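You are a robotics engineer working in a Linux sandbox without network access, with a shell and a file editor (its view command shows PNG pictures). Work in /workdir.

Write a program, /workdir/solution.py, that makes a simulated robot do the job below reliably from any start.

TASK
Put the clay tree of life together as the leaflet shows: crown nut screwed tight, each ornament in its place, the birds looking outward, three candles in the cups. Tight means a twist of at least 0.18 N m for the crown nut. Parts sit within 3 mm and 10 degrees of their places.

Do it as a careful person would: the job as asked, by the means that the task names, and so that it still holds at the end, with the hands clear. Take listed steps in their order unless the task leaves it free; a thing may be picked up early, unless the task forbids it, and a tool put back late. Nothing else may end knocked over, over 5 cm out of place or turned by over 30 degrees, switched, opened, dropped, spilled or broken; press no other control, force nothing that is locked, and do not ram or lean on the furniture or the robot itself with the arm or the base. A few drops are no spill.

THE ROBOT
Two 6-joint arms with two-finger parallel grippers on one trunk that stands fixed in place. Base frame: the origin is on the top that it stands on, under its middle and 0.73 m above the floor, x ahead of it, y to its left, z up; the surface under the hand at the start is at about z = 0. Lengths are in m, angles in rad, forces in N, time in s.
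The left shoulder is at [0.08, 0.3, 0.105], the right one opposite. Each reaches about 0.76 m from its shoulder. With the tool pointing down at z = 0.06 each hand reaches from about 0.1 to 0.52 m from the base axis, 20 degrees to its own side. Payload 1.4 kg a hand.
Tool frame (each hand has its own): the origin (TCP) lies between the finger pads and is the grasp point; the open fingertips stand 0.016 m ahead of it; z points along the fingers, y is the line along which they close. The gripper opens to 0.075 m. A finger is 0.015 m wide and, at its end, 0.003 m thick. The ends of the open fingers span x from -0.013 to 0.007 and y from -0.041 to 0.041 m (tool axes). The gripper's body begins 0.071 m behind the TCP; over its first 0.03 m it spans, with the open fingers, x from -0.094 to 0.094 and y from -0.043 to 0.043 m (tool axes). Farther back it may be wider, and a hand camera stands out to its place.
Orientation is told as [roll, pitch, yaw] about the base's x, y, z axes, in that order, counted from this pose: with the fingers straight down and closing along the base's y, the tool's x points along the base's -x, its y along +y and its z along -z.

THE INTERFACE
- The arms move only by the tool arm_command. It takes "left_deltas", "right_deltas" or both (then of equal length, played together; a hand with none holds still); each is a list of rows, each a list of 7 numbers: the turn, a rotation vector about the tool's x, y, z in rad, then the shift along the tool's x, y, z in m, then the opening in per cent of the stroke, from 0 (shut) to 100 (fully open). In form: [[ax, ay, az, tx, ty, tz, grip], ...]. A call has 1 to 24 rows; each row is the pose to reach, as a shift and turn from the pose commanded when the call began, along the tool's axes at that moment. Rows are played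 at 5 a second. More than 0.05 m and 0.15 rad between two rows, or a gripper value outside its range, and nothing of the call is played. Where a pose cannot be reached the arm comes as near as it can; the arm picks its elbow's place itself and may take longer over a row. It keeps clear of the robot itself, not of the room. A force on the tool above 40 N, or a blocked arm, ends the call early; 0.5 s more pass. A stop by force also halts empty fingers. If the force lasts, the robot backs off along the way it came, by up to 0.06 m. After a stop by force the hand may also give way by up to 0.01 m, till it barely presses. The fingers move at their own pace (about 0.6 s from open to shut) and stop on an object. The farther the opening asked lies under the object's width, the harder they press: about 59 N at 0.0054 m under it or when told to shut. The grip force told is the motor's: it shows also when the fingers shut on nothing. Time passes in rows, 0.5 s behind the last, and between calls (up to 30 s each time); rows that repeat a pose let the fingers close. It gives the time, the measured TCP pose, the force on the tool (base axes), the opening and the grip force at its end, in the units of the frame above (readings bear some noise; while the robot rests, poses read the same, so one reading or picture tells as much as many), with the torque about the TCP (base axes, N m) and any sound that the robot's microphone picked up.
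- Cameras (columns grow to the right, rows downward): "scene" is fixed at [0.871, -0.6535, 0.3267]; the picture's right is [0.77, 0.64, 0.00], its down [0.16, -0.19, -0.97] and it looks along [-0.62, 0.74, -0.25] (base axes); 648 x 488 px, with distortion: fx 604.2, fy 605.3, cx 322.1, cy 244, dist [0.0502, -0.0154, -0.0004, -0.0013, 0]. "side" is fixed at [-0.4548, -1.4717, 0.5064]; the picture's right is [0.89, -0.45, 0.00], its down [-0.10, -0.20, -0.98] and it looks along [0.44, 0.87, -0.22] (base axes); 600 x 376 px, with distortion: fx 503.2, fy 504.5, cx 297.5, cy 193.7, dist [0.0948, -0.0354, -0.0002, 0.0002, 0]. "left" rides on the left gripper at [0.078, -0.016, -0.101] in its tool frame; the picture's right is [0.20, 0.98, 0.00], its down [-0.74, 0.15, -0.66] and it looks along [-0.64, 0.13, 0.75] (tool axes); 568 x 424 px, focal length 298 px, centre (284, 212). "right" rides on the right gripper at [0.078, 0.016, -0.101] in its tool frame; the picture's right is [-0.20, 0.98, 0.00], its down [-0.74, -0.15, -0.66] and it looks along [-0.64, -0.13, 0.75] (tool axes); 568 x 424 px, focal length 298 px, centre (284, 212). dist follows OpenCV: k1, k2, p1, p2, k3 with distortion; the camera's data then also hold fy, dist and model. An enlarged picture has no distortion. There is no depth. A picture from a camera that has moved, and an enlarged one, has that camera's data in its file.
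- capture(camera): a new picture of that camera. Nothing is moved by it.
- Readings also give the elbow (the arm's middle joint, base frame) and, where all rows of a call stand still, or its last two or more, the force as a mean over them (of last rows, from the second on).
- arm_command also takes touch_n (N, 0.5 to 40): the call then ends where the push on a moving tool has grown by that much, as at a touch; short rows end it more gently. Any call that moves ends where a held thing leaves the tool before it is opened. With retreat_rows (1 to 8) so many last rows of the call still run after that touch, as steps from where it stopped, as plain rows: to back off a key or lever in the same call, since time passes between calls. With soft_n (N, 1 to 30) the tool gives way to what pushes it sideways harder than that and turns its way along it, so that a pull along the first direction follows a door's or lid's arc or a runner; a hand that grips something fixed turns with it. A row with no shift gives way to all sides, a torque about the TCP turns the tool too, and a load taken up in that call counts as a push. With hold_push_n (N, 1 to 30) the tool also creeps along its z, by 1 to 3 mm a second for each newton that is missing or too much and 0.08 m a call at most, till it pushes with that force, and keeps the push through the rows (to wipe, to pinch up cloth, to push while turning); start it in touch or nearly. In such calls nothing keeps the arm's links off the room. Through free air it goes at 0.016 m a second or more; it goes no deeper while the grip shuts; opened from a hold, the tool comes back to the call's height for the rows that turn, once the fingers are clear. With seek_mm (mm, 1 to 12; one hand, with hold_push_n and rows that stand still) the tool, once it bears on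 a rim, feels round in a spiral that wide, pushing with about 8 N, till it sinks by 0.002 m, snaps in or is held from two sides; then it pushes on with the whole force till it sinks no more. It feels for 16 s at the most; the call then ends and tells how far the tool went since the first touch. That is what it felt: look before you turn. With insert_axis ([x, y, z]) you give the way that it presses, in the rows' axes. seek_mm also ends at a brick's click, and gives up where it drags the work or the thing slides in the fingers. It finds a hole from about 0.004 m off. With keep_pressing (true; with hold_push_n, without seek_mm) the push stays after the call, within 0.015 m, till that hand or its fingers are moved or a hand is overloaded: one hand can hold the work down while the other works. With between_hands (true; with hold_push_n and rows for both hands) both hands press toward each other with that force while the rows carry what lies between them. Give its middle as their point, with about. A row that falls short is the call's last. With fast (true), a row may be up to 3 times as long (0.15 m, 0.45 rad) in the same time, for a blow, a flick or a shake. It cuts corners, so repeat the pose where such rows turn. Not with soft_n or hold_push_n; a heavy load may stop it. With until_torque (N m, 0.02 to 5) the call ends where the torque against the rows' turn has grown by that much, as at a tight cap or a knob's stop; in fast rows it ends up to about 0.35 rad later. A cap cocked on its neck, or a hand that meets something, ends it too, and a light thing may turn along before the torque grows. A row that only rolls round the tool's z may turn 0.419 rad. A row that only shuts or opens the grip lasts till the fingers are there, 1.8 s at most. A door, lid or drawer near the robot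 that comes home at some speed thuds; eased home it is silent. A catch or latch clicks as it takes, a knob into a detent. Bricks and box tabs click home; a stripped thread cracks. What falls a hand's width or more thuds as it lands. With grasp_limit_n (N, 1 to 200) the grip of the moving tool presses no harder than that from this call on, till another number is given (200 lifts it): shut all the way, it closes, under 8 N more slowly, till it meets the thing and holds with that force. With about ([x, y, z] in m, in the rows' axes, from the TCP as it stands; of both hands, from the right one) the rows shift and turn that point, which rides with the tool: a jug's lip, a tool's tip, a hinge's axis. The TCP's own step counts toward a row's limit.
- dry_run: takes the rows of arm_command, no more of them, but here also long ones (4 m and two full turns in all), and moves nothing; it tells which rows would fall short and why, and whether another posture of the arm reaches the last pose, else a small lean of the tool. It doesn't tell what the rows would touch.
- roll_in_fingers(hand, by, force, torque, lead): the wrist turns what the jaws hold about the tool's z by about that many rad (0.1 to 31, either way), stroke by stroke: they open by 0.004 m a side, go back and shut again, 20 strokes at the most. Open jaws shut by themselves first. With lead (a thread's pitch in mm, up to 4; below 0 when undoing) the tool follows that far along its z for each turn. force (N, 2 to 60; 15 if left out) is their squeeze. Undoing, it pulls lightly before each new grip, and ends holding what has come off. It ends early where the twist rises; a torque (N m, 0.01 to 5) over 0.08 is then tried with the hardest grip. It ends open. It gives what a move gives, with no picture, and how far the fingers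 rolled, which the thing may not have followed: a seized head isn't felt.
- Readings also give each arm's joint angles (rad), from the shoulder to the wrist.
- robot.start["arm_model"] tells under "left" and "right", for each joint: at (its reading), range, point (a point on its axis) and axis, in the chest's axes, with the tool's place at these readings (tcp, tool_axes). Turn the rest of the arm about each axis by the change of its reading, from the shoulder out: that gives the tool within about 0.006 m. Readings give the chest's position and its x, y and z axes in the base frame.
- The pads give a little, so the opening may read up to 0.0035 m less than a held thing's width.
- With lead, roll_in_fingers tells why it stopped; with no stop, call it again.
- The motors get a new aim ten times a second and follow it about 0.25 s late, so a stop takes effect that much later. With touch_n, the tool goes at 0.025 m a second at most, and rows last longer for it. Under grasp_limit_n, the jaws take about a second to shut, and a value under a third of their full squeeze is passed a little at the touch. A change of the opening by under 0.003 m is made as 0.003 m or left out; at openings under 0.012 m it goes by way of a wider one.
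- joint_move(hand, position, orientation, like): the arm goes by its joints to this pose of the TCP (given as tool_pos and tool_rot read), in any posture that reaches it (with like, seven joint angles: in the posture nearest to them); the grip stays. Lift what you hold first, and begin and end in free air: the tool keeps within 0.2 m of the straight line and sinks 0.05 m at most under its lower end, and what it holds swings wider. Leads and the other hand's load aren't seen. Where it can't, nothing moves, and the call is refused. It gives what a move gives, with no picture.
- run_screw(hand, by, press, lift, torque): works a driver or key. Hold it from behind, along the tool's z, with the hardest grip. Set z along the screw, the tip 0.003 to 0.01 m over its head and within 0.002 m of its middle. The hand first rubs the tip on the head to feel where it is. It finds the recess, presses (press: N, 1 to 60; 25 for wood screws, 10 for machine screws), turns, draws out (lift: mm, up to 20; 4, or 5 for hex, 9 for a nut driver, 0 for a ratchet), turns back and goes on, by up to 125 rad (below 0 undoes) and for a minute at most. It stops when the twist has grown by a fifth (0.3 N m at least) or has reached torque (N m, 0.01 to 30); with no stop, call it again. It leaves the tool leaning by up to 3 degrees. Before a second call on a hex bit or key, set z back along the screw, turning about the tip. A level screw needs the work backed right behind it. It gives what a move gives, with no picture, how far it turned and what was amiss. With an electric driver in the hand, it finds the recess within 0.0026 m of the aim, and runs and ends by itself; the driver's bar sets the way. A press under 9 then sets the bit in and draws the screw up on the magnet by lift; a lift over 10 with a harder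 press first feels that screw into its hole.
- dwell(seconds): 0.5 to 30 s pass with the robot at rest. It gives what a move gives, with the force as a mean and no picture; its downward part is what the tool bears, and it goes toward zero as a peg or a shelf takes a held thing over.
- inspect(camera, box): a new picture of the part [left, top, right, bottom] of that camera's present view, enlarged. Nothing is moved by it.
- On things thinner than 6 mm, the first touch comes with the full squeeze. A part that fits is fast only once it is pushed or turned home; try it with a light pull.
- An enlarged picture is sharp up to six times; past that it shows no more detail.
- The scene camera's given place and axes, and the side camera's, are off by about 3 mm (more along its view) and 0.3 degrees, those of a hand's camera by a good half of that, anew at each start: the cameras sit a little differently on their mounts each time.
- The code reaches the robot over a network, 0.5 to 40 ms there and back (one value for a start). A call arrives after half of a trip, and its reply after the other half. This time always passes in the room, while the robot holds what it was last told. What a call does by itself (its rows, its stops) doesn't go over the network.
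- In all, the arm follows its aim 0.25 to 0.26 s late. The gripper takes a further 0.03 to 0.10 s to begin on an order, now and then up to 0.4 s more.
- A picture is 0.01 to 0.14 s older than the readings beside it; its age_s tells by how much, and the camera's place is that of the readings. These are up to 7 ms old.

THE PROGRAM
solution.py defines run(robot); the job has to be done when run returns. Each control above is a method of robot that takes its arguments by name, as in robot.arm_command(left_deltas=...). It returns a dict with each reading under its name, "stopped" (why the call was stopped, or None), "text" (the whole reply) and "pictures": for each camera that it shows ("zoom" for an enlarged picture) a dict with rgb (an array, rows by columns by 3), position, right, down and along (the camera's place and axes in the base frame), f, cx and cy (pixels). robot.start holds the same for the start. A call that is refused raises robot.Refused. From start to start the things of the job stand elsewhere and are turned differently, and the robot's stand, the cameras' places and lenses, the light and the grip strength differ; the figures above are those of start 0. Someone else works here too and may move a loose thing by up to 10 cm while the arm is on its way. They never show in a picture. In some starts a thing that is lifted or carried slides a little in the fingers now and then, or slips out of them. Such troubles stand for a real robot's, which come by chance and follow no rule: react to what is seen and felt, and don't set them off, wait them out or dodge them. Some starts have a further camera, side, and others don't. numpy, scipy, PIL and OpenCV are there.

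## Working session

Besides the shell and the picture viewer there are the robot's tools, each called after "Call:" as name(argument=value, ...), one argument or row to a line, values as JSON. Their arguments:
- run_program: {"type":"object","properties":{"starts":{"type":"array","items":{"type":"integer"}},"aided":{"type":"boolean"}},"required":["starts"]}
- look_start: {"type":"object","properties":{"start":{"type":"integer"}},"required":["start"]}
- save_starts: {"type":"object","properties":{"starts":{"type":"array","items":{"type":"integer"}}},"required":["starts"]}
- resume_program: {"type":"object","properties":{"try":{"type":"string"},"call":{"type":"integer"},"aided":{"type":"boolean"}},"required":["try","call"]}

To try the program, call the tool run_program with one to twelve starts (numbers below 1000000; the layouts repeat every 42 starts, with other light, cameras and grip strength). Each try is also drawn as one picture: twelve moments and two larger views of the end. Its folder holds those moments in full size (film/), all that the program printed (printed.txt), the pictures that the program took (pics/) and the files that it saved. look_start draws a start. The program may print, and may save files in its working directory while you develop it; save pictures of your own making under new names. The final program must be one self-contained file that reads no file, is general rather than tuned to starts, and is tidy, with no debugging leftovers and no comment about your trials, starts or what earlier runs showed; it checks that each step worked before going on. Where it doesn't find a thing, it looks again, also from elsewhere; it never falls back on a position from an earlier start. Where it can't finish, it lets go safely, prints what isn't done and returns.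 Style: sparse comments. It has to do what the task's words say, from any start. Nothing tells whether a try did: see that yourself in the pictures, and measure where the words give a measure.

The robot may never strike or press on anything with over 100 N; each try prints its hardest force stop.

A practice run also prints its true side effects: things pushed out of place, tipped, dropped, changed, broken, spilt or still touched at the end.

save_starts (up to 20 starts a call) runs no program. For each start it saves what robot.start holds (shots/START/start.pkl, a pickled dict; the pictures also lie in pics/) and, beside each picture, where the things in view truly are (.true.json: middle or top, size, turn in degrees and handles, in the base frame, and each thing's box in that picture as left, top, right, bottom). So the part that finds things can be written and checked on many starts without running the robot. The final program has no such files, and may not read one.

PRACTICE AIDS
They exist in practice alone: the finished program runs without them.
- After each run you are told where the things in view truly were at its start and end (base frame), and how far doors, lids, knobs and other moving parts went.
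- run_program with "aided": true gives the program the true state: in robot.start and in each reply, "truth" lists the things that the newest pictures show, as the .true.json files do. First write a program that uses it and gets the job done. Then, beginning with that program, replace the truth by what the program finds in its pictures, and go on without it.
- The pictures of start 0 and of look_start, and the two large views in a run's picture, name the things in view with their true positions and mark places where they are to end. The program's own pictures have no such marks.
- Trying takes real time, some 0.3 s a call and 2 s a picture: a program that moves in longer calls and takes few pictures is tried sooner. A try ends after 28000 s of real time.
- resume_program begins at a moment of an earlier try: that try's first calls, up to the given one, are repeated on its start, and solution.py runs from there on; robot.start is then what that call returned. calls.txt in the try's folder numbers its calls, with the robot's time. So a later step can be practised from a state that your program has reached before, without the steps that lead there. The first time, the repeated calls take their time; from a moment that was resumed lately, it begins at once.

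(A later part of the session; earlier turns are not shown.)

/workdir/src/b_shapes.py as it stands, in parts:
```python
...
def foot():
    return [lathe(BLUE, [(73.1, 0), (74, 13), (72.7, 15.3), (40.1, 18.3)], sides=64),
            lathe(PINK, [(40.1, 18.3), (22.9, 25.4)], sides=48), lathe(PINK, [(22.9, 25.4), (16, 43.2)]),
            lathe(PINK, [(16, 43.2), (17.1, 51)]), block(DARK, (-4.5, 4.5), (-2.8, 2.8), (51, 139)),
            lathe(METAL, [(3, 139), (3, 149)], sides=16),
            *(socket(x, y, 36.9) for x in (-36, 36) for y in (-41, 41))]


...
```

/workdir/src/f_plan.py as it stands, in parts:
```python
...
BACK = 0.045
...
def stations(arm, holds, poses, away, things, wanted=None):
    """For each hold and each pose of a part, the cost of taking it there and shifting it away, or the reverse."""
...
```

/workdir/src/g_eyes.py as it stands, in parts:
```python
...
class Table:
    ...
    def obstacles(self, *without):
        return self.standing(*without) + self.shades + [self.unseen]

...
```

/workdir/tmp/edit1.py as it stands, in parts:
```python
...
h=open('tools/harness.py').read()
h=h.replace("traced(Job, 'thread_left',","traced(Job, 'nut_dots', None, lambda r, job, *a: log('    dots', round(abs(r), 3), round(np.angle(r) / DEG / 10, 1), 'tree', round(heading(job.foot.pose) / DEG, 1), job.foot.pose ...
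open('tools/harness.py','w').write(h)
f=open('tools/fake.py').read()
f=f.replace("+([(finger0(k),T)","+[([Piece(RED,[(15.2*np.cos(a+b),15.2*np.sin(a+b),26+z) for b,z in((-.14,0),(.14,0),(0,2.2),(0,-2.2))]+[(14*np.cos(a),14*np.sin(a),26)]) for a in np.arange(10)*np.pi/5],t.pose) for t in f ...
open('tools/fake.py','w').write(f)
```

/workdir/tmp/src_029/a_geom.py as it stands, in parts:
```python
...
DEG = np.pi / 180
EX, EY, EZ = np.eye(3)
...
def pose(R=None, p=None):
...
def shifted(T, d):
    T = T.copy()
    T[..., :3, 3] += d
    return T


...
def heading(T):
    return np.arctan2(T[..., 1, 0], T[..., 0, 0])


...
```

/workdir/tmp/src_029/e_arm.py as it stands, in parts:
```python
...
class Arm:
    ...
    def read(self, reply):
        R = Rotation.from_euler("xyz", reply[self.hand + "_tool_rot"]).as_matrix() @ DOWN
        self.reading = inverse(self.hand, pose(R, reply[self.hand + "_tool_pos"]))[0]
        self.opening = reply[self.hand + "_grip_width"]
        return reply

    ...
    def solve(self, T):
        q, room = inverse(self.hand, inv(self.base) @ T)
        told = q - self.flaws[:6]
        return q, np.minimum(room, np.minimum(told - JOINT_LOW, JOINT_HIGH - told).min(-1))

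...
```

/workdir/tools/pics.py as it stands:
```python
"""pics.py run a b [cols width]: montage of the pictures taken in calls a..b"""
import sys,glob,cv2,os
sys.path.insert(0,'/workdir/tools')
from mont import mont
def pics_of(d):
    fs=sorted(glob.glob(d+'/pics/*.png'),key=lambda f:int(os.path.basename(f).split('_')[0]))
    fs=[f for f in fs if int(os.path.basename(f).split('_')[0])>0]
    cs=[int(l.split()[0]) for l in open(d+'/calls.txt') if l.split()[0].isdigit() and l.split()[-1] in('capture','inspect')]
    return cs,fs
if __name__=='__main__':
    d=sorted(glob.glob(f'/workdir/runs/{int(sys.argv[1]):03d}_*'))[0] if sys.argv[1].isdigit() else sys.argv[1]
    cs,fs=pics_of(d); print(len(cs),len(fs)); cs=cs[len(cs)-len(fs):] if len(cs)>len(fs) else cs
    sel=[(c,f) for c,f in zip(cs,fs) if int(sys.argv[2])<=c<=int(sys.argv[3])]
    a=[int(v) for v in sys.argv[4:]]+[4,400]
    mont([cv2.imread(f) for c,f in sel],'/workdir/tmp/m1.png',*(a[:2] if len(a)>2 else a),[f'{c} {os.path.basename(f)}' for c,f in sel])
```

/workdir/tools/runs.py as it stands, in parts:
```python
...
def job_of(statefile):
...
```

```bash
cd /workdir && cat src/g_eyes.py; cat tools/dev.py tools/runs.py; ls tmp/off13 tmp/off21 | head -40
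```

```text
# ---------------------------------------------------------------- moving about and looking

WIDE, NARROW = (12, 8, 5, 3, 2, 1), (6, 4, 2, 1, 0.6)
LOOKOUTS = [(0.22, 0.08), (0.42, 0.1), (0.32, 0.34), (0.2, 0.5), (0.42, 0.4), (0.15, 0.2)]


class Trouble(Exception):
    """A step did not go as planned."""


class NoWay(Trouble):
    """No safe move was found, and nothing has moved."""


class Table:
    """The arms and the things on the table, as far as they are known. Shades only keep the arms away."""

    def __init__(self, robot):
        self.robot = robot
        self.rng = np.random.default_rng(1)
        self.kinds = make_kinds()
        self.kit = []
        self.arms = [Arm(robot, hand) for hand in HANDS]
        self.foot = Thing(self.kinds["foot"], pose(spin(2, -np.pi / 2), [0.3, 0, 0]))
        self.things, self.fixtures, self.shades, self.unseen = [self.foot], [], [], Thing(Unseen())
        self.glances, self.lost_at, self.yard = [], self.foot.centre, None

    def other(self, arm):
        return self.arms[arm is self.arms[0]]

    def fixed(self):
        mounts = [Thing(self.kinds["arm mount"], arm.base @ pose(None, BASE[arm.hand])) for arm in self.arms]
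        return mounts + [Thing(self.kinds["pole"])] + self.fixtures

    def standing(self, *without):
        return self.fixed() + [t for t in self.things if not any(t.carried_by(w) for w in without)]

    def obstacles(self, *without):
        return self.standing(*without) + self.shades + [self.unseen]

    def neighbour(self, arm, postures=None, margin=0.015):
        other = self.other(arm)
        return [Thing(Limb(other, [other.q] if postures is None else postures, margin))]

    @contextmanager
    def wary(self, floor):
        """Keeps the arms above what may stand anywhere."""
        before, self.unseen.kind.floor = self.unseen.kind.floor, floor
        try:
            yield
        finally:
            self.unseen.kind.floor = before

    def move(self, thing, T):
        change = T @ inv(thing.pose)
        for t in self.things:
            if t.carried_by(thing):
                t.pose = change @ t.pose
                t.pose[:3, :3] = turn(turn_of(t.pose[:3, :3]))

    def forget(self, thing):
        self.lost_at = thing.centre * [1, 1, 0]
        self.things = [t for t in self.things if t is self.foot or not t.carried_by(thing)]

    def follow_up(self, arm, whole):
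        """After a move: the load has gone along, unless it has left the fingers."""
        if arm.load:
            thing = arm.load
            self.move(thing, arm.tool @ arm.held)
            if not whole:
                arm.jaws(0, rows=5)
            if arm.opening < 0.001:
                arm.load = None
                self.forget(thing)
                raise Trouble(f"the {thing.kind.name} left the fingers")
        if not whole:
            raise Trouble("the arm was stopped")

    def travel(self, arm, q, may_clear=True):
        """Moves an arm to a posture; the other arm goes home first if it is in the way and may be sent."""
        load, opening = arm.load and (arm.load.kind, arm.held), arm.opening if arm.load else arm.grip
        if may_clear and distances(self.neighbour(arm, margin=0.05), *arm.balls(np.linspace(arm.q, q, 8), opening)).min() < 0.02:
            self.park(self.other(arm))
        path = find_path(arm, q, opening, self.standing(arm.load) + self.neighbour(arm), self.shades + [self.unseen], load, self.rng)
        if path is not None:
            arm.trail = np.vstack([arm.q, path])
            self.follow_up(arm, arm.follow(path, rest=2))
        elif may_clear:
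            self.park(self.other(arm), False)
            self.travel(arm, q, False)
        else:
            raise NoWay("no free way for the arm")

    def park(self, arm, may_clear=True):
        if np.abs(arm.q - arm.home).max() > 0.1:
            try:
                self.travel(arm, arm.home, False)
            except NoWay:
                if not may_clear:
                    raise
                self.park(self.other(arm), False)
                self.travel(arm, arm.home, False)

    def visit(self, arm, q, opening=STROKE, may_clear=True):
        """Takes an empty hand to a posture and opens it as soon as there is room; tells whether there was a way."""
        if clearance(arm, arm.q[None], opening, self.standing())[0] > 0.005:
            arm.grip = opening
        try:
            self.travel(arm, q, may_clear)
        except NoWay:
            return False
        if arm.grip != opening:
            arm.jaws(opening)
        return True

    def viewpoints(self, arm, target, near, far, without=(), steep=(25, 90), beside=None, count=4000):
        """Postures in which the camera has the target in plain view, and the directions it looks along.
        The other arm is taken to be at home unless its postures are given."""
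        rng, out = self.rng, target - BASE[arm.hand]
        slope = np.arcsin(rng.uniform(*np.sin(np.radians(steep)), count))
        R = spin(2, rng.normal(np.arctan2(out[1], out[0]), 1.2, count)) @ spin(1, np.pi / 2 + slope)
        R = R @ spin(2, rng.normal(np.pi / 2, 1.0, count))
        eyes = target - R[..., 2] * rng.uniform(near, far, (count, 1))
        Q, room = arm.solve(pose(R @ spin(0, -rng.uniform(0.2, 0.35, count)), eyes) @ inv(arm.lens))
        Q, eyes = Q[room > 0.1][:count // 8], eyes[room > 0.1][:count // 8]
        if not len(Q):
            return Q, eyes
        beside = [self.other(arm).home] if beside is None else beside
        rays = unit(eyes - target)
        sight = target + rays[:, None] * np.geomspace(0.012, 0.85 * np.linalg.norm(eyes - target, axis=1), 24).T[..., None]
        links = arm.balls(Q, STROKE)[0][:, :len(LINK_RADII) - 3]
        ok = np.linalg.norm(sight[:, :, None] - links[:, None], axis=-1).min((1, 2)) > 0.07
        ok &= distances(self.standing(*without) + self.neighbour(arm, beside[:1], -0.004), sight, 0.0) > 0.005
        ok &= clearance(arm, Q, STROKE, self.obstacles() + self.neighbour(arm, beside)) > 0.025
        return Q[ok], -rays[ok]

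    def look(self, arm, around=None, margin=0.0):
        view = arm.look(around, margin)
        view.hands = [o for a in self.arms for shape, T in a.fingers() for o in outlines(view, shape, T)]
        return view

    def around(self, point, radius, without=None):
        """Shapes and poses of the parts and racks near a point."""
        things = self.things + [t for t in self.fixtures if "rack" in t.kind.name]
        return [(t.kind.shape, t.pose) for t in things if t is not without and norm(t.centre - point) < t.kind.radius + radius]

    def fit(self, views, thing, belief, reaches, start=None):
        start = thing.pose if start is None else start
        if thing.kind.round:
            belief = belief.copy()
            belief[:3, :3] = inv(inv(belief[:3, :3]) + 0.05 * np.outer(start[:3, 2], start[:3, 2]))
        return Fit(views, thing.kind, start, belief, self.around(thing.centre, thing.kind.radius + 0.11, thing), reaches)

    # ------------------------------------------------------------ the foot, and the arms' flaws

    def glance(self, arm, point):
        """A wide picture of a point from above, as far as the arm can get one."""
        Q, rays = self.viewpoints(arm, point, 0.28, 0.55, self.things, (45, 90))
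        if len(Q):
            self.visit(arm, Q[np.argmin(np.linalg.norm((Q - arm.q) * JOINT_EFFORT, axis=1) + 3 * rays[:, 2])])
        return self.look(arm)

    def spot_foot(self, arm, view):
        """Looks straight at the foot if the picture shows it, and takes its pose from it and the parts on it."""
        foot, before = self.foot, self.foot.pose
        score, spot = find_disc(view)
        if score < 0.2 or spot[1] * arm.side < -0.15 and not self.other(arm).load:
            return False
        if not arm.has_in_view(view.pose, foot.kind.balls + spot).all():
            spot = find_disc(self.glance(arm, spot))[1]
        view, tree = self.look(arm, foot.kind.points + spot, 0.02), copy.copy(foot.kind)
        tree.shape = [Piece(p.colour, apply(inv(before) @ t.pose, p.points) / MM)
                      for t in self.things if t.carried_by(foot) for p in t.kind.shape]
        belief = information([0.05, 0.05, 0.3], [0.015, 0.015, 0.002])
        fits = [Fit([view], tree, pose(spin(2, yaw), spot), belief, [], WIDE) for yaw in heading(before) + np.arange(-75, 91, 15) * DEG]
        self.move(foot, max(fits, key=lambda fit: fit.score).pose)
        best = self.fit([view], foot, information([0.05, 0.05, 0.01], 0.002), NARROW[2:])
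        found = foot.kind.like(levelled(best.pose, foot.kind.centre / 4), before)
        moved = best.score > 0.5 and np.abs(apply(found, foot.kind.points) - apply(before, foot.kind.points)).max() > 0.004
        self.move(foot, found if moved else before)
        return best.score > 0.5

    def find_foot(self):
        """Looks for the foot where it was, then along the table."""
        arms = sorted((arm for arm in self.arms if not arm.load), key=lambda arm: norm(BASE[arm.hand] - self.foot.centre))
        spots = [(arm, self.foot.centre * [1, 1, 0]) for arm in arms]
        spots += [(arm, np.array([x, y * arm.side, 0])) for x, y in LOOKOUTS for arm in arms]
        with self.wary(0.155):
            if not any(self.spot_foot(arm, self.glance(arm, spot)) for arm, spot in spots * 2):
                raise Trouble("the foot is not to be found")

    def learn(self, arm, movable, count):
        """Learns the arm's flaws by looking at the foot from many sides; tells whether the sightings agree."""
        foot, visited, wanted = self.foot, [], len(arm.sightings) + count
        self.park(self.other(arm))
        for _ in range(2 * count + 1):
            Q = np.vstack([self.viewpoints(arm, foot.centre, 0.2, far, [foot], (20, 90))[0] for far in (0.3, 0.45, 0.7)])
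            if len(arm.sightings) == wanted or not len(Q):
                break
            distance = np.linalg.norm((arm.forward(Q) @ arm.lens)[:, :3, 3] - foot.centre, axis=1)
            tips = arm.forward(Q)[:, :3, 3]
            merit = -4 * distance - 0.15 * np.linalg.norm((Q - arm.q) * JOINT_EFFORT, axis=1)
            merit -= 1.0 * ((tips[:, 2] < 0.18) & (np.linalg.norm((tips - foot.centre)[:, :2], axis=1) < 0.16))
            if visited:
                merit += cdist(Q * [2, 1, 1, 1.3, 1.3, 0.6], np.array(visited) * [2, 1, 1, 1.3, 1.3, 0.6]).min(1)
            visited.append(Q[np.argmax(merit)])
            if self.visit(arm, visited[-1]):
                view = self.look(arm, foot.points, 0.01 if len(arm.sightings) > 1 else 0.05)
                fit = self.fit([view], foot, information(0.12, 0.04), (35, 25, 16, 10, 6, 4, 2, 1))
                if fit.score < 0.25:
                    return False
                if fit.score > 0.45:
                    arm.sightings.append([arm.reading, inv(view.pose) @ fit.pose, fit.weights, None])
                    stand, worst = calibrate(arm, foot, movable)
                    if worst > 6:
                        return False
                    self.move(foot, stand)
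        return len(arm.sightings) >= 4

    def learn_both(self, count):
        """Both arms learn from the foot; they start afresh if it has not stood still meanwhile."""
        for _ in range(4):
            near, far = sorted(self.arms, key=lambda arm: norm(BASE[arm.hand] - self.foot.centre))
            before = [(arm.flaws, len(arm.sightings)) for arm in self.arms]
            if self.learn(near, True, count) and self.learn(far, False, count) and self.learn(near, False, 1):
                for sighting in near.sightings + far.sightings:
                    sighting[3] = self.foot.pose if sighting[3] is None else sighting[3]
                return
            for arm, (flaws, kept) in zip(self.arms, before):
                arm.assume(flaws)
                del arm.sightings[kept:]
            self.find_foot()
        raise Trouble("the foot could not be seen well enough")

    # ------------------------------------------------------------ searching

    def patches(self, arm, view, shrink, point, without=None):
        screens = arm.fingers() + [(t.kind.shape, t.pose) for t in self.fixtures if t.kind.name == "leaflet"]
        view.slack = 0.0015
        return find_patches(view, self.around(point, 2, without), screens, shrink, view.scale(point))

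    def close_up(self, arm, points, kinds, without=None):
        """The patches that might be one of the kinds, in an enlarged picture of these points."""
        view, middle = self.look(arm, points, 0.022), (points.min(0) + points.max(0)) / 2
        reach = (0.5 * np.ptp(points, axis=0).max() + 0.015) * view.scale(middle)
        return [p for p in self.patches(arm, view, 4, middle, without)
                if any(p.might_be(k) for k in kinds) and norm(p.middle - view.project(middle)) < reach][:4]

    def identify(self, arm, patch, kinds):
        """Adds the thing that a patch of a wide picture shows, if it is of one of the kinds."""
        rays = patch.view.direction(patch.pixels)
        points = patch.view.pose[:3, 3] + rays * norm(patch.point - patch.view.pose[:3, 3])
        others = self.around(patch.point, 0.2)
        found = [(*recognise([p], [k for k in kinds if p.might_be(k)], others), p) for p in self.close_up(arm, points, kinds)]
        for score, kind, T, patch in sorted(found, key=lambda f: -f[0]):
            if score > 0.55 and np.mean(distances(self.things, apply(T, kind.balls)[:, None], 0.0) < 0.001) < 0.1:
                self.things.append(Thing(kind, kind.settled(T), patch))
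                return

    def confirm(self, arm, thing):
        """Holds a second view against the first. A thing that it does not bear out is forgotten."""
        first, others = thing.glimpse, self.around(thing.centre, 0.2, thing)
        kinds = [k for k in self.missing(True) if first.might_be(k)]
        found = [recognise([first, second], [k for k in kinds if second.might_be(k)], others)
                 for second in self.close_up(arm, thing.points, [thing.kind], thing)]
        score, kind, T = max(found, key=lambda f: f[0], default=(0, None, None))
        if score > 0.6:
            thing.kind, thing.pose, thing.glimpse = kind, kind.settled(T), None
        else:
            self.things.remove(thing)

    def missing(self, sure=False):
        """The kinds of which the table has too few."""
        found = [t.kind for t in self.things if not (sure and t.glimpse)]
        return [kind for kind in dict.fromkeys(self.kit) if found.count(kind) < self.kit.count(kind)]

    @staticmethod
    def shows(arm, cameras, X, before):
        """Which points the cameras show from above, and from another direction than before."""
        rays = unit(X - cameras[..., None, :3, 3])
        return arm.has_in_view(cameras, X) & (rays[..., 2] < -0.55) & ((rays * before).sum(-1) < 0.93)

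    def next_view(self, X, worth, before):
        """Sends an arm where most of the points' worth is in view. Points that no arm gets to see lose worth."""
        best = (0, None, None)
        for arm in self.arms:
            chance = worth ** 2 * (np.linalg.norm(X - BASE[arm.hand], axis=1) < 0.66) + 1e-12
            for k in self.rng.choice(len(X), 3, p=chance / chance.sum()):
                Q = self.viewpoints(arm, X[k], 0.22, 0.5, self.things, (35, 90), count=2000)[0][:80]
                if not len(Q):
                    worth[k] *= 0.6
                    continue
                gain = self.shows(arm, arm.forward(Q) @ arm.lens, X, before) @ worth
                gain = gain / (2.5 + np.linalg.norm((Q - arm.q) * JOINT_EFFORT, axis=1))
                best = max(best, (gain.max(), arm, Q[np.argmax(gain)]), key=lambda b: b[0])
        return best[1] if best[1] and self.visit(*best[1:]) else None

    def search(self, near, spread):
        """Looks over the table, beginning round a point, till every part of the kit is seen from two sides."""
        cells = np.mgrid[0.0:0.68:0.03, -0.75:0.68:0.03, 0.015:0.02].reshape(3, -1).T
        cells = cells[distances([t for t in self.fixed() if "rack" not in t.kind.name], cells[:, None], 0.0) > 0.006]
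        worth, leads = 1 / (1 + (np.linalg.norm(cells - near, axis=1) / spread) ** 3), np.zeros(len(cells))
        for _ in range(45):
            if not self.missing(True):
                break
            unsure = [t for t in self.things if t.glimpse]
            X = np.vstack([cells] + [t.centre for t in unsure])
            before = np.vstack([0 * cells] + [t.glimpse.view.direction(t.glimpse.middle) for t in unsure])
            worth /= worth.max()
            wanted = (worth + leads) * (1 if self.missing() else 0.001)
            wanted, start = np.r_[wanted, np.full(len(unsure), 10.0)], wanted + 1e-15
            arm = self.next_view(X, wanted, before)
            fade = wanted[:len(cells)] / start
            if arm:
                view = self.look(arm)
                self.glances.append((arm, arm.reading, view))
                shown = self.shows(arm, view.pose, X, before)
                sight = X[:, None] + np.linspace(0.03, 0.5, 16)[:, None] * (view.pose[:3, 3] - X[:, None])
                fade *= np.where(shown, np.where(distances(self.things + self.fixtures, sight, 0.0) > 0.008, 0.03, 0.4), 1)[:len(cells)]
            worth, leads = worth * fade, leads * fade * 0.8
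            if arm:
                for k, thing in enumerate(unsure, len(cells)):
                    if shown[k] and distances([t for t in self.things if t is not thing], sight[k:k + 1], 0.0)[0] > 0.008:
                        self.confirm(arm, thing)
                for point in self.scan(arm, view, cells):
                    leads[np.argmin(np.linalg.norm(cells - point, axis=1))] = 6
        self.things = [t for t in self.things if not t.glimpse or t.kind in self.missing(True)]

    def scan(self, arm, view, cells):
        """Identifies what is new in a wide picture; returns the places of patches at its edges."""
        leads = []
        for patch in self.patches(arm, view, 1, view.pose[:3, 3] * [1, 1, 0]):
            kinds = [k for k in self.missing(True) if patch.might_be(k)]
            known = distances(self.things, patch.point[None, None], 0.0)[0] < 0.001
            if kinds and not known and np.linalg.norm(cells - patch.point, axis=1).min() < 0.04:
                if self.shows(arm, view.pose, patch.point[None], 0)[0]:
                    self.identify(arm, patch, kinds)
                else:
                    leads.append(patch.point)
        return leads

    def find_fixtures(self):
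        """Finds the leaflet and the racks in the wide pictures taken so far."""
        for arm, reading, view in self.glances:
            view.pose = arm.camera(reading)
        views, masks, self.fixtures = [g[2] for g in self.glances], [g[0].screen for g in self.glances], []
        for name, least in (("leaflet", 0.15), ("pin rack", 0.55), ("candle rack", 0.55)):
            kind = self.kinds[name]
            (x0, y0, _), (x1, y1, top) = kind.points.min(0), kind.points.max(0)
            near, far, low = (0.4, 0.15, 0.002) if name == "leaflet" else (0.1, x1, top)
            corners = np.array([(x0, y0, low), (x0, y1, low), (far, y1, top), (far, y0, top)])
            spots = np.mgrid[near:0.66:0.009, -0.7:0.6:0.009, 0:1].reshape(3, -1).T
            spots = spots[distances([self.foot] + self.fixtures, spots[:, None] + corners / 2 - [0, 0, 0.003], 0.0) > 0.005]
            score, T = find_board(views, masks, corners, pose(np.tile(np.eye(3), (len(spots), 1, 1)), spots))
            if score > least:
                self.fixtures.append(Thing(kind, T))

    def fence_in(self):
        """The yard is the part of the table that the kit is known to have to itself; the fence takes in the robot too."""
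        points = [t.points[:, :2] for t in self.things + self.fixtures]
        self.yard = ConvexHull(np.vstack(points + ([self.yard.points[self.yard.vertices]] if self.yard else [])))
        self.unseen.kind.fence = ConvexHull(np.vstack([self.yard.points] + [t.points[:, :2] for t in self.fixed()]))

    def survey(self):
        """Finds the foot, learns the arms by it, then finds the fixtures and the parts."""
        with self.wary(0.155):
            for (x, y), arm in itertools.product(LOOKOUTS[2::-1], self.arms):
                view = self.glance(arm, np.array([x, y * arm.side, 0]))
                self.glances.append((arm, arm.reading, view))
            self.move(self.foot, pose(self.foot.pose[:3, :3], max((find_disc(g[2]) for g in self.glances), key=lambda f: f[0])[1]))
        self.find_foot()
        with self.wary(0.085):
            self.learn_both(6)
            self.find_fixtures()
            self.search(self.foot.centre, 0.45)
        self.find_fixtures()
        self.fence_in()
import sys,glob,pickle,os
sys.path.insert(0,'/workdir/tools')
from mont import mont
import grid
def source(upto='z'): return ''.join(open(f).read() for f in sorted(glob.glob('/workdir/src/?_*.py')) if os.path.basename(f)[0]<=upto)
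for _f in sorted(glob.glob('/workdir/src/?_*.py')): exec(compile(open(_f).read(),_f,'exec'))
np.set_printoptions(precision=2,suppress=True,linewidth=170)
def draw(view,items,others=(),up=1,im=None,col=(255,255,255),gain=1):
    if im is None:
        im=(255*(view.rgb[:,:,::-1]/255)**(1/gain)).astype(np.uint8).copy()
        if up!=1: im=cv2.resize(im,None,fx=up,fy=up,interpolation=cv2.INTER_CUBIC)
    for k,(s,T) in enumerate(items):
        h=[o for j,(s2,P) in enumerate(list(items)+list(others)) if j!=k for o in outlines(view,s2,P)]
        X,n,a,b=contour(view,s,T,h,4/up)
        for p in view.pixels(X)*up: cv2.circle(im,(int(p[0]*16-8),int(p[1]*16-8)),14,col,-1,cv2.LINE_AA,4)
    return im
def aspic(view): return dict(rgb=view.rgb.astype(np.uint8),position=view.pose[:3,3],right=view.pose[:3,0],down=view.pose[:3,1],along=view.pose[:3,2],f=view.f,cx=view.centre[0],cy=view.centre[1])
def rd(r,h):
    T=pose(Rotation.from_euler('xyz',r[h+'_tool_rot']).as_matrix()@DOWN,r[h+'_tool_pos'])
    return T,inverse(h,T)[0]
def sdist(view,piece,T,q):
    uv=view.pixels(apply(inv(view.pose)@T,piece.points)); P=uv[cv2.convexHull(uv.astype(np.float32),returnPoints=False)[:,0]]
    e=np.roll(P,-1,0)-P; k=np.linalg.norm(e,axis=1)>1e-3; n=unit(e[k,::-1]*[1,-1])
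    return (q@n.T-(n*P[k]).sum(1)).max(1)
def owned(view,shape,T,others,reach,step=4):
    X,n,a,b=contour(view,shape,T,others,step); uv=view.pixels(X)
    if len(X)<8: return None
    at,cl=find_borders(view,uv,n,a,b,reach)
    own=outlines(view,shape,T); Tc=inv(view.pose)@T
    idx=np.array([k for k,p in enumerate(shape) if Outline(view,p,Tc).shown])
    who=idx[first_hit(view,own,uv-0.3*n)]
    k=cl>0.35
    return (uv+at[:,None]*n)[k],who[k],cl[k]
def bundle(build,P,obs,fixed=(),rounds=(8,5,4,3,3),sig=2.0,belief=None,others=None,colours=None):
    """obs: list of [view,T,T_prior]; P dict of params"""
    names=[k for k in P if k not in fixed]; P=dict(P); P0=dict(P)
    belief=information(0.1,0.03) if belief is None else belief
    for reach in rounds:
        S=build(P); Sd=[build({**P,k:P[k]+0.05}) for k in names]
        H=np.eye(len(names))/sig**2; g=np.array([P[k]-P0[k] for k in names])/sig**2; back=[]; allr=[]
        for i,o in enumerate(obs):
            v,T,Tp=o; m=owned(v,build(P,colours[i]) if colours and colours[i] else S,T,others[i] if others else [],reach)
            if m is None: back.append(None); continue
            q,who,cl=m
            def res(S2,T2,base=None):
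                r=np.zeros(len(q)) if base is None else base.copy()
                for k in np.unique(who):
                    if base is not None and S2[k].points.shape==S[k].points.shape and np.allclose(S2[k].points,S[k].points,atol=1e-9): continue
                    r[who==k]=sdist(v,S2[k],T2,q[who==k])
                return r
            r=res(S,T); allr.append(r)
            A=np.array([(res(s,T,r)-r)/0.05 for s in Sd]).T
            B=np.array([(res(S,nudged(T,e*1e-4))-r)/1e-4 for e in np.eye(6)]).T
            w=cl**2/(1+(r/max(1.2,reach/3))**2)**2/1.5**2
            BB=np.linalg.inv(B.T@(B*w[:,None])+belief); AB=A.T@(B*w[:,None]); gb=B.T@(w*r)+belief@gap(Tp,T)
            H+=A.T@(A*w[:,None])-AB@BB@AB.T; g+=A.T@(w*r)-AB@BB@gb; back.append((BB,AB,gb))
        d=-np.linalg.solve(H,g)
        for k,x in zip(names,d): P[k]+=x
        for o,b in zip(obs,back):
            if b: o[1]=nudged(o[1],-b[0]@(b[2]+b[1].T@d))
    sd=np.sqrt(np.diag(np.linalg.inv(H)))
    print('mad px',np.median(np.abs(np.concatenate(allr))).round(2),' '.join(f'{k}={P[k]:.2f}({s:.2f})' for k,s in zip(names,sd)))
    return P
# exec after tools/dev.py: replay helpers
import json,pickle,glob,os
from pics import pics_of
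class _Stub:
    class Refused(Exception): pass
    def __init__(s,start=0): s.start=pickle.load(open(f'/workdir/shots/{start}/start.pkl','rb')); s.n=0
    def capture(s,camera): return s.start
def rundir(n): return sorted(glob.glob(f'/workdir/runs/{int(n):03d}_*'))[0] if str(n).isdigit() else n
def job_of(statefile):
    st=pickle.load(open(statefile,'rb')); job=Job(_Stub())
    job.things=[Thing(job.kinds[n],T) for n,T,h in st['things']]; job.fixtures=[Thing(job.kinds[n],T) for n,T in st['fixtures']]
    job.yard = ConvexHull(st['yard']) if st.get('yard') is not None else None; job.fence_in(); at=lambda k: None if k is None else job.things[k]
    for t,s in zip(job.things,st['things']): t.host=at(s[2])
    for p,(k,seat) in zip(job.steps,st['parts']):
        p.part=at(k)
        if p.name in('foot','crown nut'): p.seat=seat
    job.foot=job.things[0]; job.__dict__.update(st['flags']); job.rng.bit_generator.state=st['rng']
    for a,d,k in zip(job.arms,st['arms'],st['loads']):
        a.__dict__.update(d); a.assume(a.flaws); a.load=at(k); a.reading=inverse(a.hand,a.aim)[0]; a.opening=a.grip
    return job
def view_of(job,run,call,hand=None,opening=None):
    cs,fs=pics_of(rundir(run)); cs=cs[len(cs)-len(fs):]; f=fs[cs.index(call)]
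    pic=json.load(open(f[:-3]+'json')); pic['rgb']=cv2.imread(f)[:,:,::-1]; v=View(pic)
    if hand is None: hand=min((0,1),key=lambda k:norm(v.pose[:3,3]-BASE[HANDS[k]]))
    a=job.arms[hand]; a.reading=inverse(a.hand,v.pose@inv(a.told_lens))[0]; v.pose=a.camera(a.reading)
    if opening is not None: a.opening=opening
    v.hands=[o for shape,T in a.fingers() for o in outlines(v,shape,T)]
    return v
tmp/off13:
d0001_spot_foot_foot_0.89.jpg
d0002_learn_foot_0.89.jpg
d0003_learn_foot_0.86.jpg
d0004_learn_foot_0.89.jpg
d0005_learn_foot_0.89.jpg
d0006_learn_foot_0.89.jpg
d0007_learn_foot_0.90.jpg
d0008_learn_foot_0.87.jpg
d0009_learn_foot_0.87.jpg
d0010_learn_foot_0.90.jpg
d0011_learn_foot_0.90.jpg
d0012_learn_foot_0.90.jpg
d0013_learn_foot_0.90.jpg
d0014_learn_foot_0.88.jpg
d0015_rec1_crown_nut_0.21.jpg
d0016_rec1_crown_nut_0.63.jpg
d0017_rec1_short_bough_0.34.jpg
d0018_rec1_cactus_0.41.jpg
d0019_rec1_short_bough_0.87.jpg
d0020_rec1_short_bough_0.89.jpg
d0021_rec1_short_bough_0.36.jpg
d0022_rec1_short_bough_0.35.jpg
d0023_rec1_candle_0.96.jpg
d0024_rec1_candle_0.96.jpg
d0025_rec2_crown_nut_0.47.jpg
d0026_rec2_crown_nut_0.59.jpg
d0027_rec1_long_bough_0.35.jpg
d0028_rec1_short_bough_0.43.jpg
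d0029_rec1_long_bough_0.31.jpg
d0030_rec1_long_bough_0.71.jpg
d0031_rec1_crown_nut_0.96.jpg
d0032_rec1_yellow_bird_0.85.jpg
d0033_rec1_candle_0.95.jpg
d0034_rec2_long_bough_0.76.jpg
d0035_rec2_long_bough_0.73.jpg
d0036_rec2_yellow_bird_0.86.jpg
d0037_rec1_pomegranate_0.98.jpg
d0038_rec1_orange_flower_0.97.jpg
d0039_rec1_teal_bird_0.88.jpg
```

```bash
cd /workdir && cat src/e_arm.py; ls tmp/off13/*.pkl tmp/off21/*.pkl | head -40; cat tools/harness.py | head -80
```

```text
# ---------------------------------------------------------------- arms

STROKE = 0.075
FRICTION_LAG = np.array([0.7, 3.0, 2.5, 7.0, 6.5, 6.5]) * 1e-3
# What the readings hide: joint offsets, sag per N m, turn and shift of the camera, turn and shift of the base.
FLAWS = np.r_[np.zeros(7), 1.1e-3, 1.1e-3, [0.012] * 3, np.zeros(12)]
FLAW_SPREAD = np.r_[[0.015] * 3, [0.05] * 3, 1e-5, 4e-4, 4e-4, [4e-3] * 3, [3e-3] * 3, [1.5e-3] * 3, [0.01] * 3, [8e-3] * 3]


def gravity_torques(hand, q):
    T, points, axes = chain(hand, q)
    masses = [(1, 1.4, (points[..., 1, :] + points[..., 2, :]) / 2), (2, 1.0, (points[..., 2, :] + points[..., 3, :]) / 2),
              (3, 0.8, (points[..., 3, :] + points[..., 4, :]) / 2), (5, 0.78, (T @ [-0.033, 0, -0.101, 1])[..., :3])]
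    torques = np.zeros(np.shape(q))
    for last, mass, at in masses:
        lever = at[..., None, :] - points
        torques += (np.arange(6) <= last) * 9.81 * mass * (lever[..., 0] * axes[..., 1] - lever[..., 1] * axes[..., 0])
    return torques


class Arm:
    """One arm, moved and read in true joints and poses."""

    def __init__(self, robot, hand):
        self.robot, self.hand = robot, hand
        self.side = SIDE[hand]
        self.home = np.array([0.35 * self.side, -0.3, 1.5, 1.2, 0, 0])
        self.grip, self.load, self.held, self.trail = STROKE, None, np.eye(4), self.home
        self.bias, self.sense = np.zeros(6), np.zeros(6)
        self.reply = self.read(robot.start)
        self.aim = forward(hand, self.reading)
        self.wide = View(robot.capture(camera=hand)["pictures"][hand])
        self.told_lens = inv(self.aim) @ self.wide.pose
        self.screen = painted(self.wide, self.fingers(self.aim), 1) >= 0
        self.window = ~grown(np.pad(self.screen[1:-1, 1:-1], 1, constant_values=True), 26)
        self.sightings = []
        self.assume(FLAWS)

    def assume(self, flaws):
        self.flaws = flaws
        self.lens = nudged(np.eye(4), flaws[12:18]) @ self.told_lens
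        self.base = nudged(np.eye(4), flaws[18:], BASE[self.hand])

    def read(self, reply):
        R = Rotation.from_euler("xyz", reply[self.hand + "_tool_rot"]).as_matrix() @ DOWN
        self.reading = inverse(self.hand, pose(R, reply[self.hand + "_tool_pos"]))[0]
        self.opening = reply[self.hand + "_grip_width"]
        return reply

    def hidden(self, q):
        return self.flaws[:6] + self.flaws[6:12] * gravity_torques(self.hand, q)

    @property
    def q(self):
        return self.reading + self.hidden(self.reading)

    @property
    def tool(self):
        return self.forward(self.q)

    def forward(self, q):
        return self.base @ forward(self.hand, q)

    def solve(self, T):
        q, room = inverse(self.hand, inv(self.base) @ T)
        told = q - self.flaws[:6]
        return q, np.minimum(room, np.minimum(told - JOINT_LOW, JOINT_HIGH - told).min(-1))

    def balls(self, q, opening):
        """Middles and radii of the balls that fill links and hand, with a margin for all but the fingers."""
        T, points, axes = chain(self.hand, q)
        hand = hand_balls(self.hand, opening)
        X = np.concatenate([link_balls(points, axes), apply(T, hand[:, :3])], -2)
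        return apply(self.base, X), np.r_[LINK_RADII + 0.008, hand[:, 3] + np.clip(hand[:, 3] - 0.005, 0, 0.005)]

    def fingers(self, tool=None):
        tool = self.tool if tool is None else tool
        return [(shape, tool @ pose(None, [0, side * self.opening / 2, 0])) for side, shape in HAND.items()]

    def look(self, around=None, margin=0.0):
        """A picture, enlarged on the given points if there are any."""
        if around is None:
            view = View(self.robot.capture(camera=self.hand)["pictures"][self.hand])
        else:
            X, size = np.maximum(apply(inv(self.tool @ self.lens), around), [-9, -9, 0.03]), self.wide.size
            uv = np.clip(self.wide.pixels(X), 0, size)
            share = np.clip(((np.ptp(uv, axis=0) + 2 * margin * self.wide.f / X[:, 2].mean()) / size).max(), 1 / 6, 1)
            low = np.clip((uv.min(0) + uv.max(0) - share * size) / 2, 0, (1 - share) * size)
            box = [int(v) for v in np.r_[low, low + share * size]]
            view = View(self.robot.inspect(camera=self.hand, box=box)["pictures"]["zoom"])
        self.reading = inverse(self.hand, view.pose @ inv(self.told_lens))[0]
        view.pose = self.camera(self.reading)
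        return view

    def camera(self, reading):
        return self.forward(reading + self.hidden(reading)) @ self.lens

    def has_in_view(self, cameras, X):
        """Which points each camera pose shows from near by, clear of the open hand and of the picture's edges."""
        local = apply(inv(cameras), X)
        at = np.clip(self.wide.pixels(local), 0, self.wide.size - 1).astype(int)
        return self.window[at[..., 1], at[..., 0]] & (local[..., 2] > 0.1) & (np.linalg.norm(local, axis=-1) < 0.58)

    def jump(self, q):
        """Goes to a posture by the robot's own path, which also sets the command anew."""
        told = q - self.hidden(q)
        self.sense = np.sign(told - self.reading)
        self.aim = forward(self.hand, told)
        angles = Rotation.from_matrix(self.aim[:3, :3] @ DOWN).as_euler("xyz")
        self.read(self.robot.joint_move(hand=self.hand, position=self.aim[:3, 3].tolist(), orientation=angles.tolist(),
                                        like=joints_to_reading(self.hand, told)))
        self.bias = np.zeros(6)

    def send(self, aims, **options):
        """Plays commanded tool poses; tells whether they ran to their end."""
        lead = gap(self.aim, aims[0])
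        count = int(max(norm(lead[:3]) / 0.14, norm(lead[3:]) / 0.048)) + 1
        aims = [nudged(self.aim, lead * k / count) for k in range(1, count)] + aims
        for first in range(0, len(aims), 24):
            part = aims[first:first + 24]
            rows = [[*turn_of(D[:3, :3]).tolist(), *D[:3, 3].tolist(), float(np.clip(100 * self.grip / STROKE, 0, 100))]
                    for D in inv(self.aim) @ np.array(part)]
            self.reply = self.read(self.robot.arm_command(**{self.hand + "_deltas": rows}, **options))
            self.aim = part[-1]
            if self.reply["stopped"]:
                self.aim = forward(self.hand, self.reading + self.bias)
                return False
        return True

    def follow(self, postures, pace=1.0, rest=1, free=True, **options):
        """Goes through postures, ahead of the joints' friction. Only a move that ends in free air shows the sag."""
        corners = np.vstack([self.q, postures])
        path = np.vstack([np.linspace(a, b, int(np.abs(b - a).max() / 0.02) + 1, endpoint=False)
                          for a, b in zip(corners, corners[1:])] + [corners[-1]])
        T = forward(self.hand, path)
        turns = Rotation.from_matrix(T[1:, :3, :3] @ np.swapaxes(T[:-1, :3, :3], 1, 2)).magnitude()
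        effort = np.max([np.linalg.norm(np.diff(T[:, :3, 3], axis=0), axis=1) / 0.042, turns / 0.118,
                         np.abs(np.diff(path, axis=0)).max(1) / 0.16], 0)
        done = np.r_[0, np.cumsum(effort / pace + 1e-9)]
        for count in itertools.count(1):
            steps = np.minimum(1, np.minimum(np.arange(1, count + 1) * 0.6, np.arange(count, 0, -1) * 0.4))
            if steps.sum() >= done[-1]:
                break
        rows = np.array([np.interp(np.cumsum(steps) / steps.sum() * done[-1], done, joint) for joint in path.T]).T
        rows -= self.hidden(rows - self.flaws[:6])
        aims, anchor = [], self.reading
        for q in rows:
            moved = ((q - anchor) * self.sense > 0) | (np.abs(q - anchor) > 0.3 * FRICTION_LAG)
            self.sense, anchor = np.where(moved, np.sign(q - anchor), self.sense), np.where(moved, q, anchor)
            aims.append(forward(self.hand, np.clip(anchor + self.bias + FRICTION_LAG * self.sense, JOINT_LOW, JOINT_HIGH)))
        whole = self.send(aims + aims[-1:] * rest, **options)
        if whole and free:
            self.bias += 0.7 * np.clip(anchor - self.reading, -0.05, 0.05)
        return whole

    def line(self, T, pace=0.5, about=None, **options):
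        """Goes straight to a tool pose; about is a point of the tool that is to move straight."""
        start, about = self.tool, np.zeros(3) if about is None else about
        x = np.r_[gap(start, T)[:3], apply(T, about) - apply(start, about)]
        count = int(max(norm(x[:3]) / 0.05, norm(x[3:]) / 0.008)) + 1
        poses = np.array([nudged(start, x * k / count, apply(start, about)) for k in range(1, count + 1)])
        return self.follow(np.clip(self.solve(poses)[0], JOINT_LOW, JOINT_HIGH), pace, **options)

    def settle(self, T, tolerance, about=None, tries=3, **options):
        about = np.zeros(3) if about is None else about
        for _ in range(tries):
            if norm(apply(T, about) - apply(self.tool, about)) < tolerance and norm(gap(self.tool, T)[:3]) < 0.03:
                break
            if not self.line(T, 0.4, about, **options):
                return False
        return True

    def jaws(self, opening, squeeze=None, rows=1):
        self.grip = min(opening, STROKE)
        self.send([self.aim] * rows, **({} if squeeze is None else {"grasp_limit_n": squeeze}))


def calibrate(arm, foot, movable):
    """Finds the arm's flaws from its sightings (joint readings, the foot's pose in the camera's frame, weights, and where
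    the foot stood, None if where it is now). Returns the foot's pose, which may shift only if it is movable, and the
    worst of the sightings' misses, in standard deviations."""
    readings, seen, weights, stood = zip(*arm.sightings)
    readings, middle = np.array(readings), pose(None, foot.kind.centre)
    torques, seen = gravity_torques(arm.hand, readings), np.array(seen) @ middle
    whitening = np.swapaxes(np.linalg.cholesky(inv(inv(weights) + inv(information(2.5e-3, 6e-4)))), 1, 2)
    spread = np.r_[FLAW_SPREAD, np.array([0.3, 0.05, 0.05]) * (1 if movable else 1e-4)]

    def placed(x):
        return nudged(foot.pose, np.r_[0, 0, x[24:], 0])

    def misses(y):
        x = y * spread
        arm.assume(FLAWS + x[:24])
        found = arm.forward(readings + arm.flaws[:6] + arm.flaws[6:12] * torques) @ arm.lens @ seen
        true = np.array([placed(x) if T is None else T for T in stood]) @ middle
        off = np.c_[Rotation.from_matrix((found @ inv(true))[:, :3, :3]).as_rotvec(), (found - true)[:, :3, 3]]
        off = (whitening @ off[..., None])[..., 0]
        return np.r_[(off / (1 + (off ** 2).sum(1, keepdims=True) / 40) ** 0.25).ravel(), y]

    y = least_squares(misses, np.r_[(arm.flaws - FLAWS) / FLAW_SPREAD, 0, 0, 0], max_nfev=15).x
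    worst = np.linalg.norm(misses(y)[:-len(y)].reshape(-1, 6), axis=1).max()
    return placed(y * spread), worst
tmp/off13/state_0002_begin_foot.pkl
tmp/off13/state_0113_fill_foot.pkl
tmp/off13/state_0113_stand_foot_foot.pkl
tmp/off13/state_0130_stand_foot_foot.pkl
tmp/off13/state_0149_fill_front_left_pomegranate.pkl
tmp/off13/state_0174_fill_front_right_pomegranate.pkl
tmp/off13/state_0202_fill_back_left_cactus.pkl
tmp/off13/state_0230_fill_back_right_cactus.pkl
tmp/off13/state_0257_fill_long_bough.pkl
tmp/off13/state_0274_fill_long_bough.pkl
tmp/off13/state_0290_fill_long_bough.pkl
tmp/off13/state_0306_fill_long_bough.pkl
tmp/off13/state_0324_fill_long_bough.pkl
tmp/off13/state_0340_fill_long_bough.pkl
tmp/off13/state_0356_fill_long_bough.pkl
tmp/off13/state_0372_fill_long_bough.pkl
tmp/off13/state_0388_fill_long_bough.pkl
tmp/off13/state_0404_fill_long_bough.pkl
tmp/off13/state_0420_fill_long_bough.pkl
tmp/off13/state_0436_fill_long_bough.pkl
tmp/off13/state_0452_fill_long_bough.pkl
tmp/off13/state_0468_fill_long_bough.pkl
tmp/off13/state_0484_fill_long_bough.pkl
tmp/off13/state_0500_fill_long_bough.pkl
tmp/off13/state_0516_fill_long_bough.pkl
tmp/off13/state_0533_fill_long_bough.pkl
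tmp/off13/state_0550_fill_long_bough.pkl
tmp/off13/state_0566_fill_long_bough.pkl
tmp/off13/state_0582_fill_long_bough.pkl
tmp/off13/state_0598_fill_long_bough.pkl
tmp/off13/state_0614_fill_long_bough.pkl
tmp/off13/state_0630_fill_long_bough.pkl
tmp/off13/state_0646_fill_long_bough.pkl
tmp/off13/state_0662_fill_long_bough.pkl
tmp/off13/state_0678_fill_long_bough.pkl
tmp/off13/state_0695_fill_long_bough.pkl
tmp/off13/state_0711_fill_long_bough.pkl
tmp/off13/state_0728_fill_long_bough.pkl
tmp/off13/state_0744_fill_long_bough.pkl
tmp/off13/state_0760_fill_long_bough.pkl


# ---- development harness
import pickle, time, base64, zlib, os, sys, traceback
np.set_printoptions(precision=1, suppress=True, linewidth=190)
SHOTS = []; T00 = time.time(); JOB = None; DRAW = True
LOG = open('log.txt', 'w')
def log(*a): print(*a, file=LOG, flush=True)
def draw(view, items, name):
    SHOTS.append(name)
    if not DRAW: return
    im = view.rgb[:, :, ::-1].astype(np.uint8).copy()
    for k, (s, T) in enumerate(items):
        h = view.hands + [o for j, (s2, P) in enumerate(list(items)) if j != k for o in outlines(view, s2, P)]
        X, n, a, b = contour(view, s, T, h, 5)
        for p in view.pixels(X): cv2.circle(im, (int(p[0] * 16 - 8), int(p[1] * 16 - 8)), 14, (255, 255, 255), -1, cv2.LINE_AA, 4)
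    cv2.imwrite(f"d{len(SHOTS):04d}_{name.replace(' ', '_')}.jpg", im, [cv2.IMWRITE_JPEG_QUALITY, 80])
class Counted:
    def __init__(s, robot): s._r = robot; s.n = 0; s.t = 0; s.pics = 0
    def __getattr__(s, k):
        f = getattr(s._r, k)
        if k in ('start', 'Refused'): return f
        def g(**kw):
            r = f(**kw); s.n += 1; s.t = r.get('time_s', s.t); s.last = r; s.pics += k in ('capture', 'inspect')
            if r.get('stopped'): log('   !! STOP', s.n, r['stopped'])
            for l in r.get('text', '').split('\n'):
                if 'sound' in l or 'heard' in l: log('   !! SOUND', s.n, l)
            return r
        return g
def save_state(job, name):
    ix = lambda t: job.things.index(t) if t in job.things else None
    st = dict(things=[(t.kind.name, t.pose, ix(t.host)) for t in job.things], fixtures=[(t.kind.name, t.pose) for t in job.fixtures], yard=job.yard and job.yard.points,
              parts=[(ix(p.part), p.seat) for p in job.steps], flags={k: getattr(job, k) for k in ('surveyed', 'stand_chosen', 'tight', 'lost_at')},
              arms=[{k: v for k, v in a.__dict__.items() if k in ('flaws', 'aim', 'bias', 'sense', 'grip', 'told_lens', 'sightings', 'held', 'screen', 'window')} for a in job.arms],
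              loads=[ix(a.load) for a in job.arms], call=job.robot.n, rng=job.rng.bit_generator.state)
    pickle.dump(st, open(f'state_{job.robot.n:04d}_{name.replace(" ", "_")}.pkl', 'wb'))
def load_state(job, st):
    job.things = [Thing(job.kinds[n], T) for n, T, h in st['things']]; job.fixtures = [Thing(job.kinds[n], T) for n, T in st['fixtures']]
    job.yard = ConvexHull(st['yard']) if st.get('yard') is not None else None; job.fence_in(); at = lambda k: None if k is None else job.things[k]
    for t, s in zip(job.things, st['things']): t.host = at(s[2])
    for p, (k, seat) in zip(job.steps, st['parts']):
        p.part = at(k)
        if p.name in ('foot', 'crown nut'): p.seat = seat
    job.foot = job.things[0]; job.__dict__.update(st['flags']); job.rng.bit_generator.state = st['rng']
    for a, d, k in zip(job.arms, st['arms'], st['loads']): a.__dict__.update(d); a.assume(a.flaws); a.load = at(k)
    job.robot.n = st['call'] + 2
_recognise = recognise
def recognise(patches, kinds, others):
    r = _recognise(patches, kinds, others); score, kind, T = r
    name = f"rec{len(patches)} {kind.name if kind else None} {score:.2f}"
    if kind:
        draw(patches[-1].view, [(kind.shape, T)], name)
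        log('     ', len(SHOTS), name, apply(T, kind.centre) * 1e3, 'tilt', round(angle(T[:3, 2], EZ) / DEG), 'low', round(apply(T, kind.points)[:, 2].min() * 1e3, 1))
    return r
_find_board = find_board
def find_board(views, masks, corners, places):
    score, T = _find_board(views, masks, corners, places); log('   board', corners[2] * 1e3, round(score, 2), T[:3, 3] * 1e3, round(heading(T) / DEG, 1))
    return score, T
_find_disc = find_disc
def find_disc(view):
    r = _find_disc(view); log('      disc', round(r[0], 2), r[1] * 1e3); return r
_calibrate = calibrate
def calibrate(arm, foot, movable):
    r = _calibrate(arm, foot, movable); log('      calib', arm.hand, len(arm.sightings), 'worst', round(r[1], 1), r[0][:3, 3] * 1e3); return r
_fit = Table.fit
def fit(self, views, thing, belief, reaches, start=None):
    f = _fit(self, views, thing, belief, reaches, start); who = sys._getframe(1).f_code.co_name; c = thing.kind.centre
    if start is None and (who != "spot_foot" or f.score > 0.5):
        n0 = len(SHOTS) + 1
        if who != 'anchored' or f.score < 0.4:
            for v in (views[-1:] if who == 'locate' else views if who != 'follow_host' or f.score < 0.4 else []): draw(v, [(thing.kind.shape, f.pose)], f'{who} {thing.kind.name} {f.score:.2f}')
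        P = thing.kind.like(f.pose, thing.pose)
        log('      ', who, thing.kind.name, len(views), round(f.score, 2), 'deg', gap(thing.pose, P)[:3] / DEG, 'mm', (apply(P, c) - thing.centre) * 1e3, f'd{n0}' if len(SHOTS) >= n0 else '', f'c{self.robot.n}')
    return f
Table.fit = fit
def traced(cls, name, before=None, after=None):
    f = getattr(cls, name)
    def g(*a, **k):
        if before: before(*a, **k)
        r = f(*a, **k)
```

```bash
cd /workdir && cat > tmp/t5.py <<'EOF'
exec(open('tools/dev.py').read()); exec(open('tools/runs.py').read())
import time
job=job_of('tmp/off13/state_0257_fill_long_bough.pkl')
place=job.named['long bough']; kind=place.kind
print(job.foot.pose[:3,3], heading(job.foot.pose)/DEG)
for t in job.fixtures: print(t.kind.name,t.pose[:3,3],heading(t.pose)/DEG)
thing=[t for t in job.things if t.kind is kind][0]
ways,extra=place.ways()
for arm in job.arms:
    for name,things in (('none',[]),('obst',job.obstacles(thing)),):
        c=stations(arm,kind.holds,ways,place.rise*EZ,things)
        print(arm.hand,name,c.T)
    grasps=np.array([h.grasp for h in kind.holds]); tools=ways[None]@grasps[:,None]
    stops=[tools, tools @ pose(None, -BACK * EZ), shifted(tools, place.rise*EZ)]
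    Q,room=arm.solve(np.array(stops)); print(room.transpose(0,2,1))
EOF
python tmp/t5.py; grep -n "JOINT_LOW\s*=\|JOINT_HIGH\s*=\|^BASE" -A1 src/a_geom.py
```

```text
[ 0.35 -0.28  0.  ] -74.82662043921961
leaflet [ 0.54 -0.3   0.  ] -0.6875493541569879
pin rack [ 0.3  -0.04  0.  ] -0.4583662361046586
candle rack [ 0.31 -0.57  0.  ] 0.0
left none [[ inf  inf  inf  inf  inf  inf  inf  inf  inf  inf  inf  inf  inf  inf 0.24]
 [ inf  inf  inf  inf  inf  inf  inf  inf  inf  inf  inf  inf  inf  inf  inf]]
left obst [[ inf  inf  inf  inf  inf  inf  inf  inf  inf  inf  inf  inf  inf  inf 0.52]
 [ inf  inf  inf  inf  inf  inf  inf  inf  inf  inf  inf  inf  inf  inf  inf]]
[[[-3.63 -3.21 -2.78 -2.35 -1.94 -1.56 -2.97 -2.62 -2.26 -1.89 -1.53 -1.17  0.21  0.64  0.92]
  [-1.18 -1.53 -1.9  -2.27 -2.63 -2.98 -1.57 -1.95 -2.36 -2.79 -3.22 -3.64 -4.04 -4.41 -4.73]]

 [[-3.87 -3.37 -2.86 -2.36 -1.88 -1.43 -3.26 -2.85 -2.42 -1.99 -1.56 -1.14  0.35  0.78  1.08]
  [-1.27 -1.69 -2.13 -2.56 -2.99 -3.39 -1.57 -2.03 -2.52 -3.03 -3.54 -4.03 -4.5  -4.92 -5.29]]

 [[-4.1  -3.7  -3.27 -2.84 -2.41 -1.99 -3.4  -3.09 -2.75 -2.39 -2.01 -1.64 -1.28 -0.01  0.53]
  [-1.65 -2.02 -2.39 -2.76 -3.1  -3.41 -2.   -2.42 -2.85 -3.28 -3.71 -4.11 -4.48 -4.8  -5.07]]]
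right none [[ inf  inf  inf  inf  inf 2.81  inf  inf  inf  inf  inf  inf  inf  inf  inf]
 [ inf  inf  inf  inf  inf  inf  inf  inf  inf  inf  inf  inf  inf  inf  inf]]
right obst [[inf inf inf inf inf inf inf inf inf inf inf inf inf inf inf]
 [inf inf inf inf inf inf inf inf inf inf inf inf inf inf inf]]
[[[ 0.29  0.35  0.41  0.45  0.48  0.49  0.34  0.36  0.37  0.36  0.34  0.29  0.15 -0.02 -0.24]
  [ 0.37  0.37  0.36  0.32  0.27  0.13  0.47  0.39  0.29  0.18  0.07 -0.06 -0.2  -0.35 -0.53]]

 [[ 0.1   0.18  0.23  0.27  0.28  0.27  0.15  0.18  0.19  0.18  0.15  0.09  0.   -0.16 -0.37]
  [ 0.19  0.19  0.18  0.14  0.07 -0.02  0.28  0.25  0.19  0.11  0.01 -0.12 -0.27 -0.43 -0.6 ]]

 [[-0.2  -0.13 -0.07 -0.02  0.01  0.02 -0.14 -0.12 -0.11 -0.12 -0.14 -0.19 -0.27 -0.37 -0.5 ]
  [-0.11 -0.11 -0.12 -0.16 -0.21 -0.29 -0.   -0.05 -0.11 -0.19 -0.29 -0.4  -0.54 -0.68 -0.83]]]
122:BASE = {"left": np.array([0.06, 0.3, 0.0]), "right": np.array([0.06, -0.3, 0.0])}
123-SHOULDER = np.array([0.02, 0.0, 0.105])
--
126:JOINT_LOW = np.array([-2.58, -1.536, 0.035, -1.536, -1.536, -2.059])
127:JOINT_HIGH = np.array([2.58, 2.059, 3.054, 1.536, 1.536, 2.059])
128-
```

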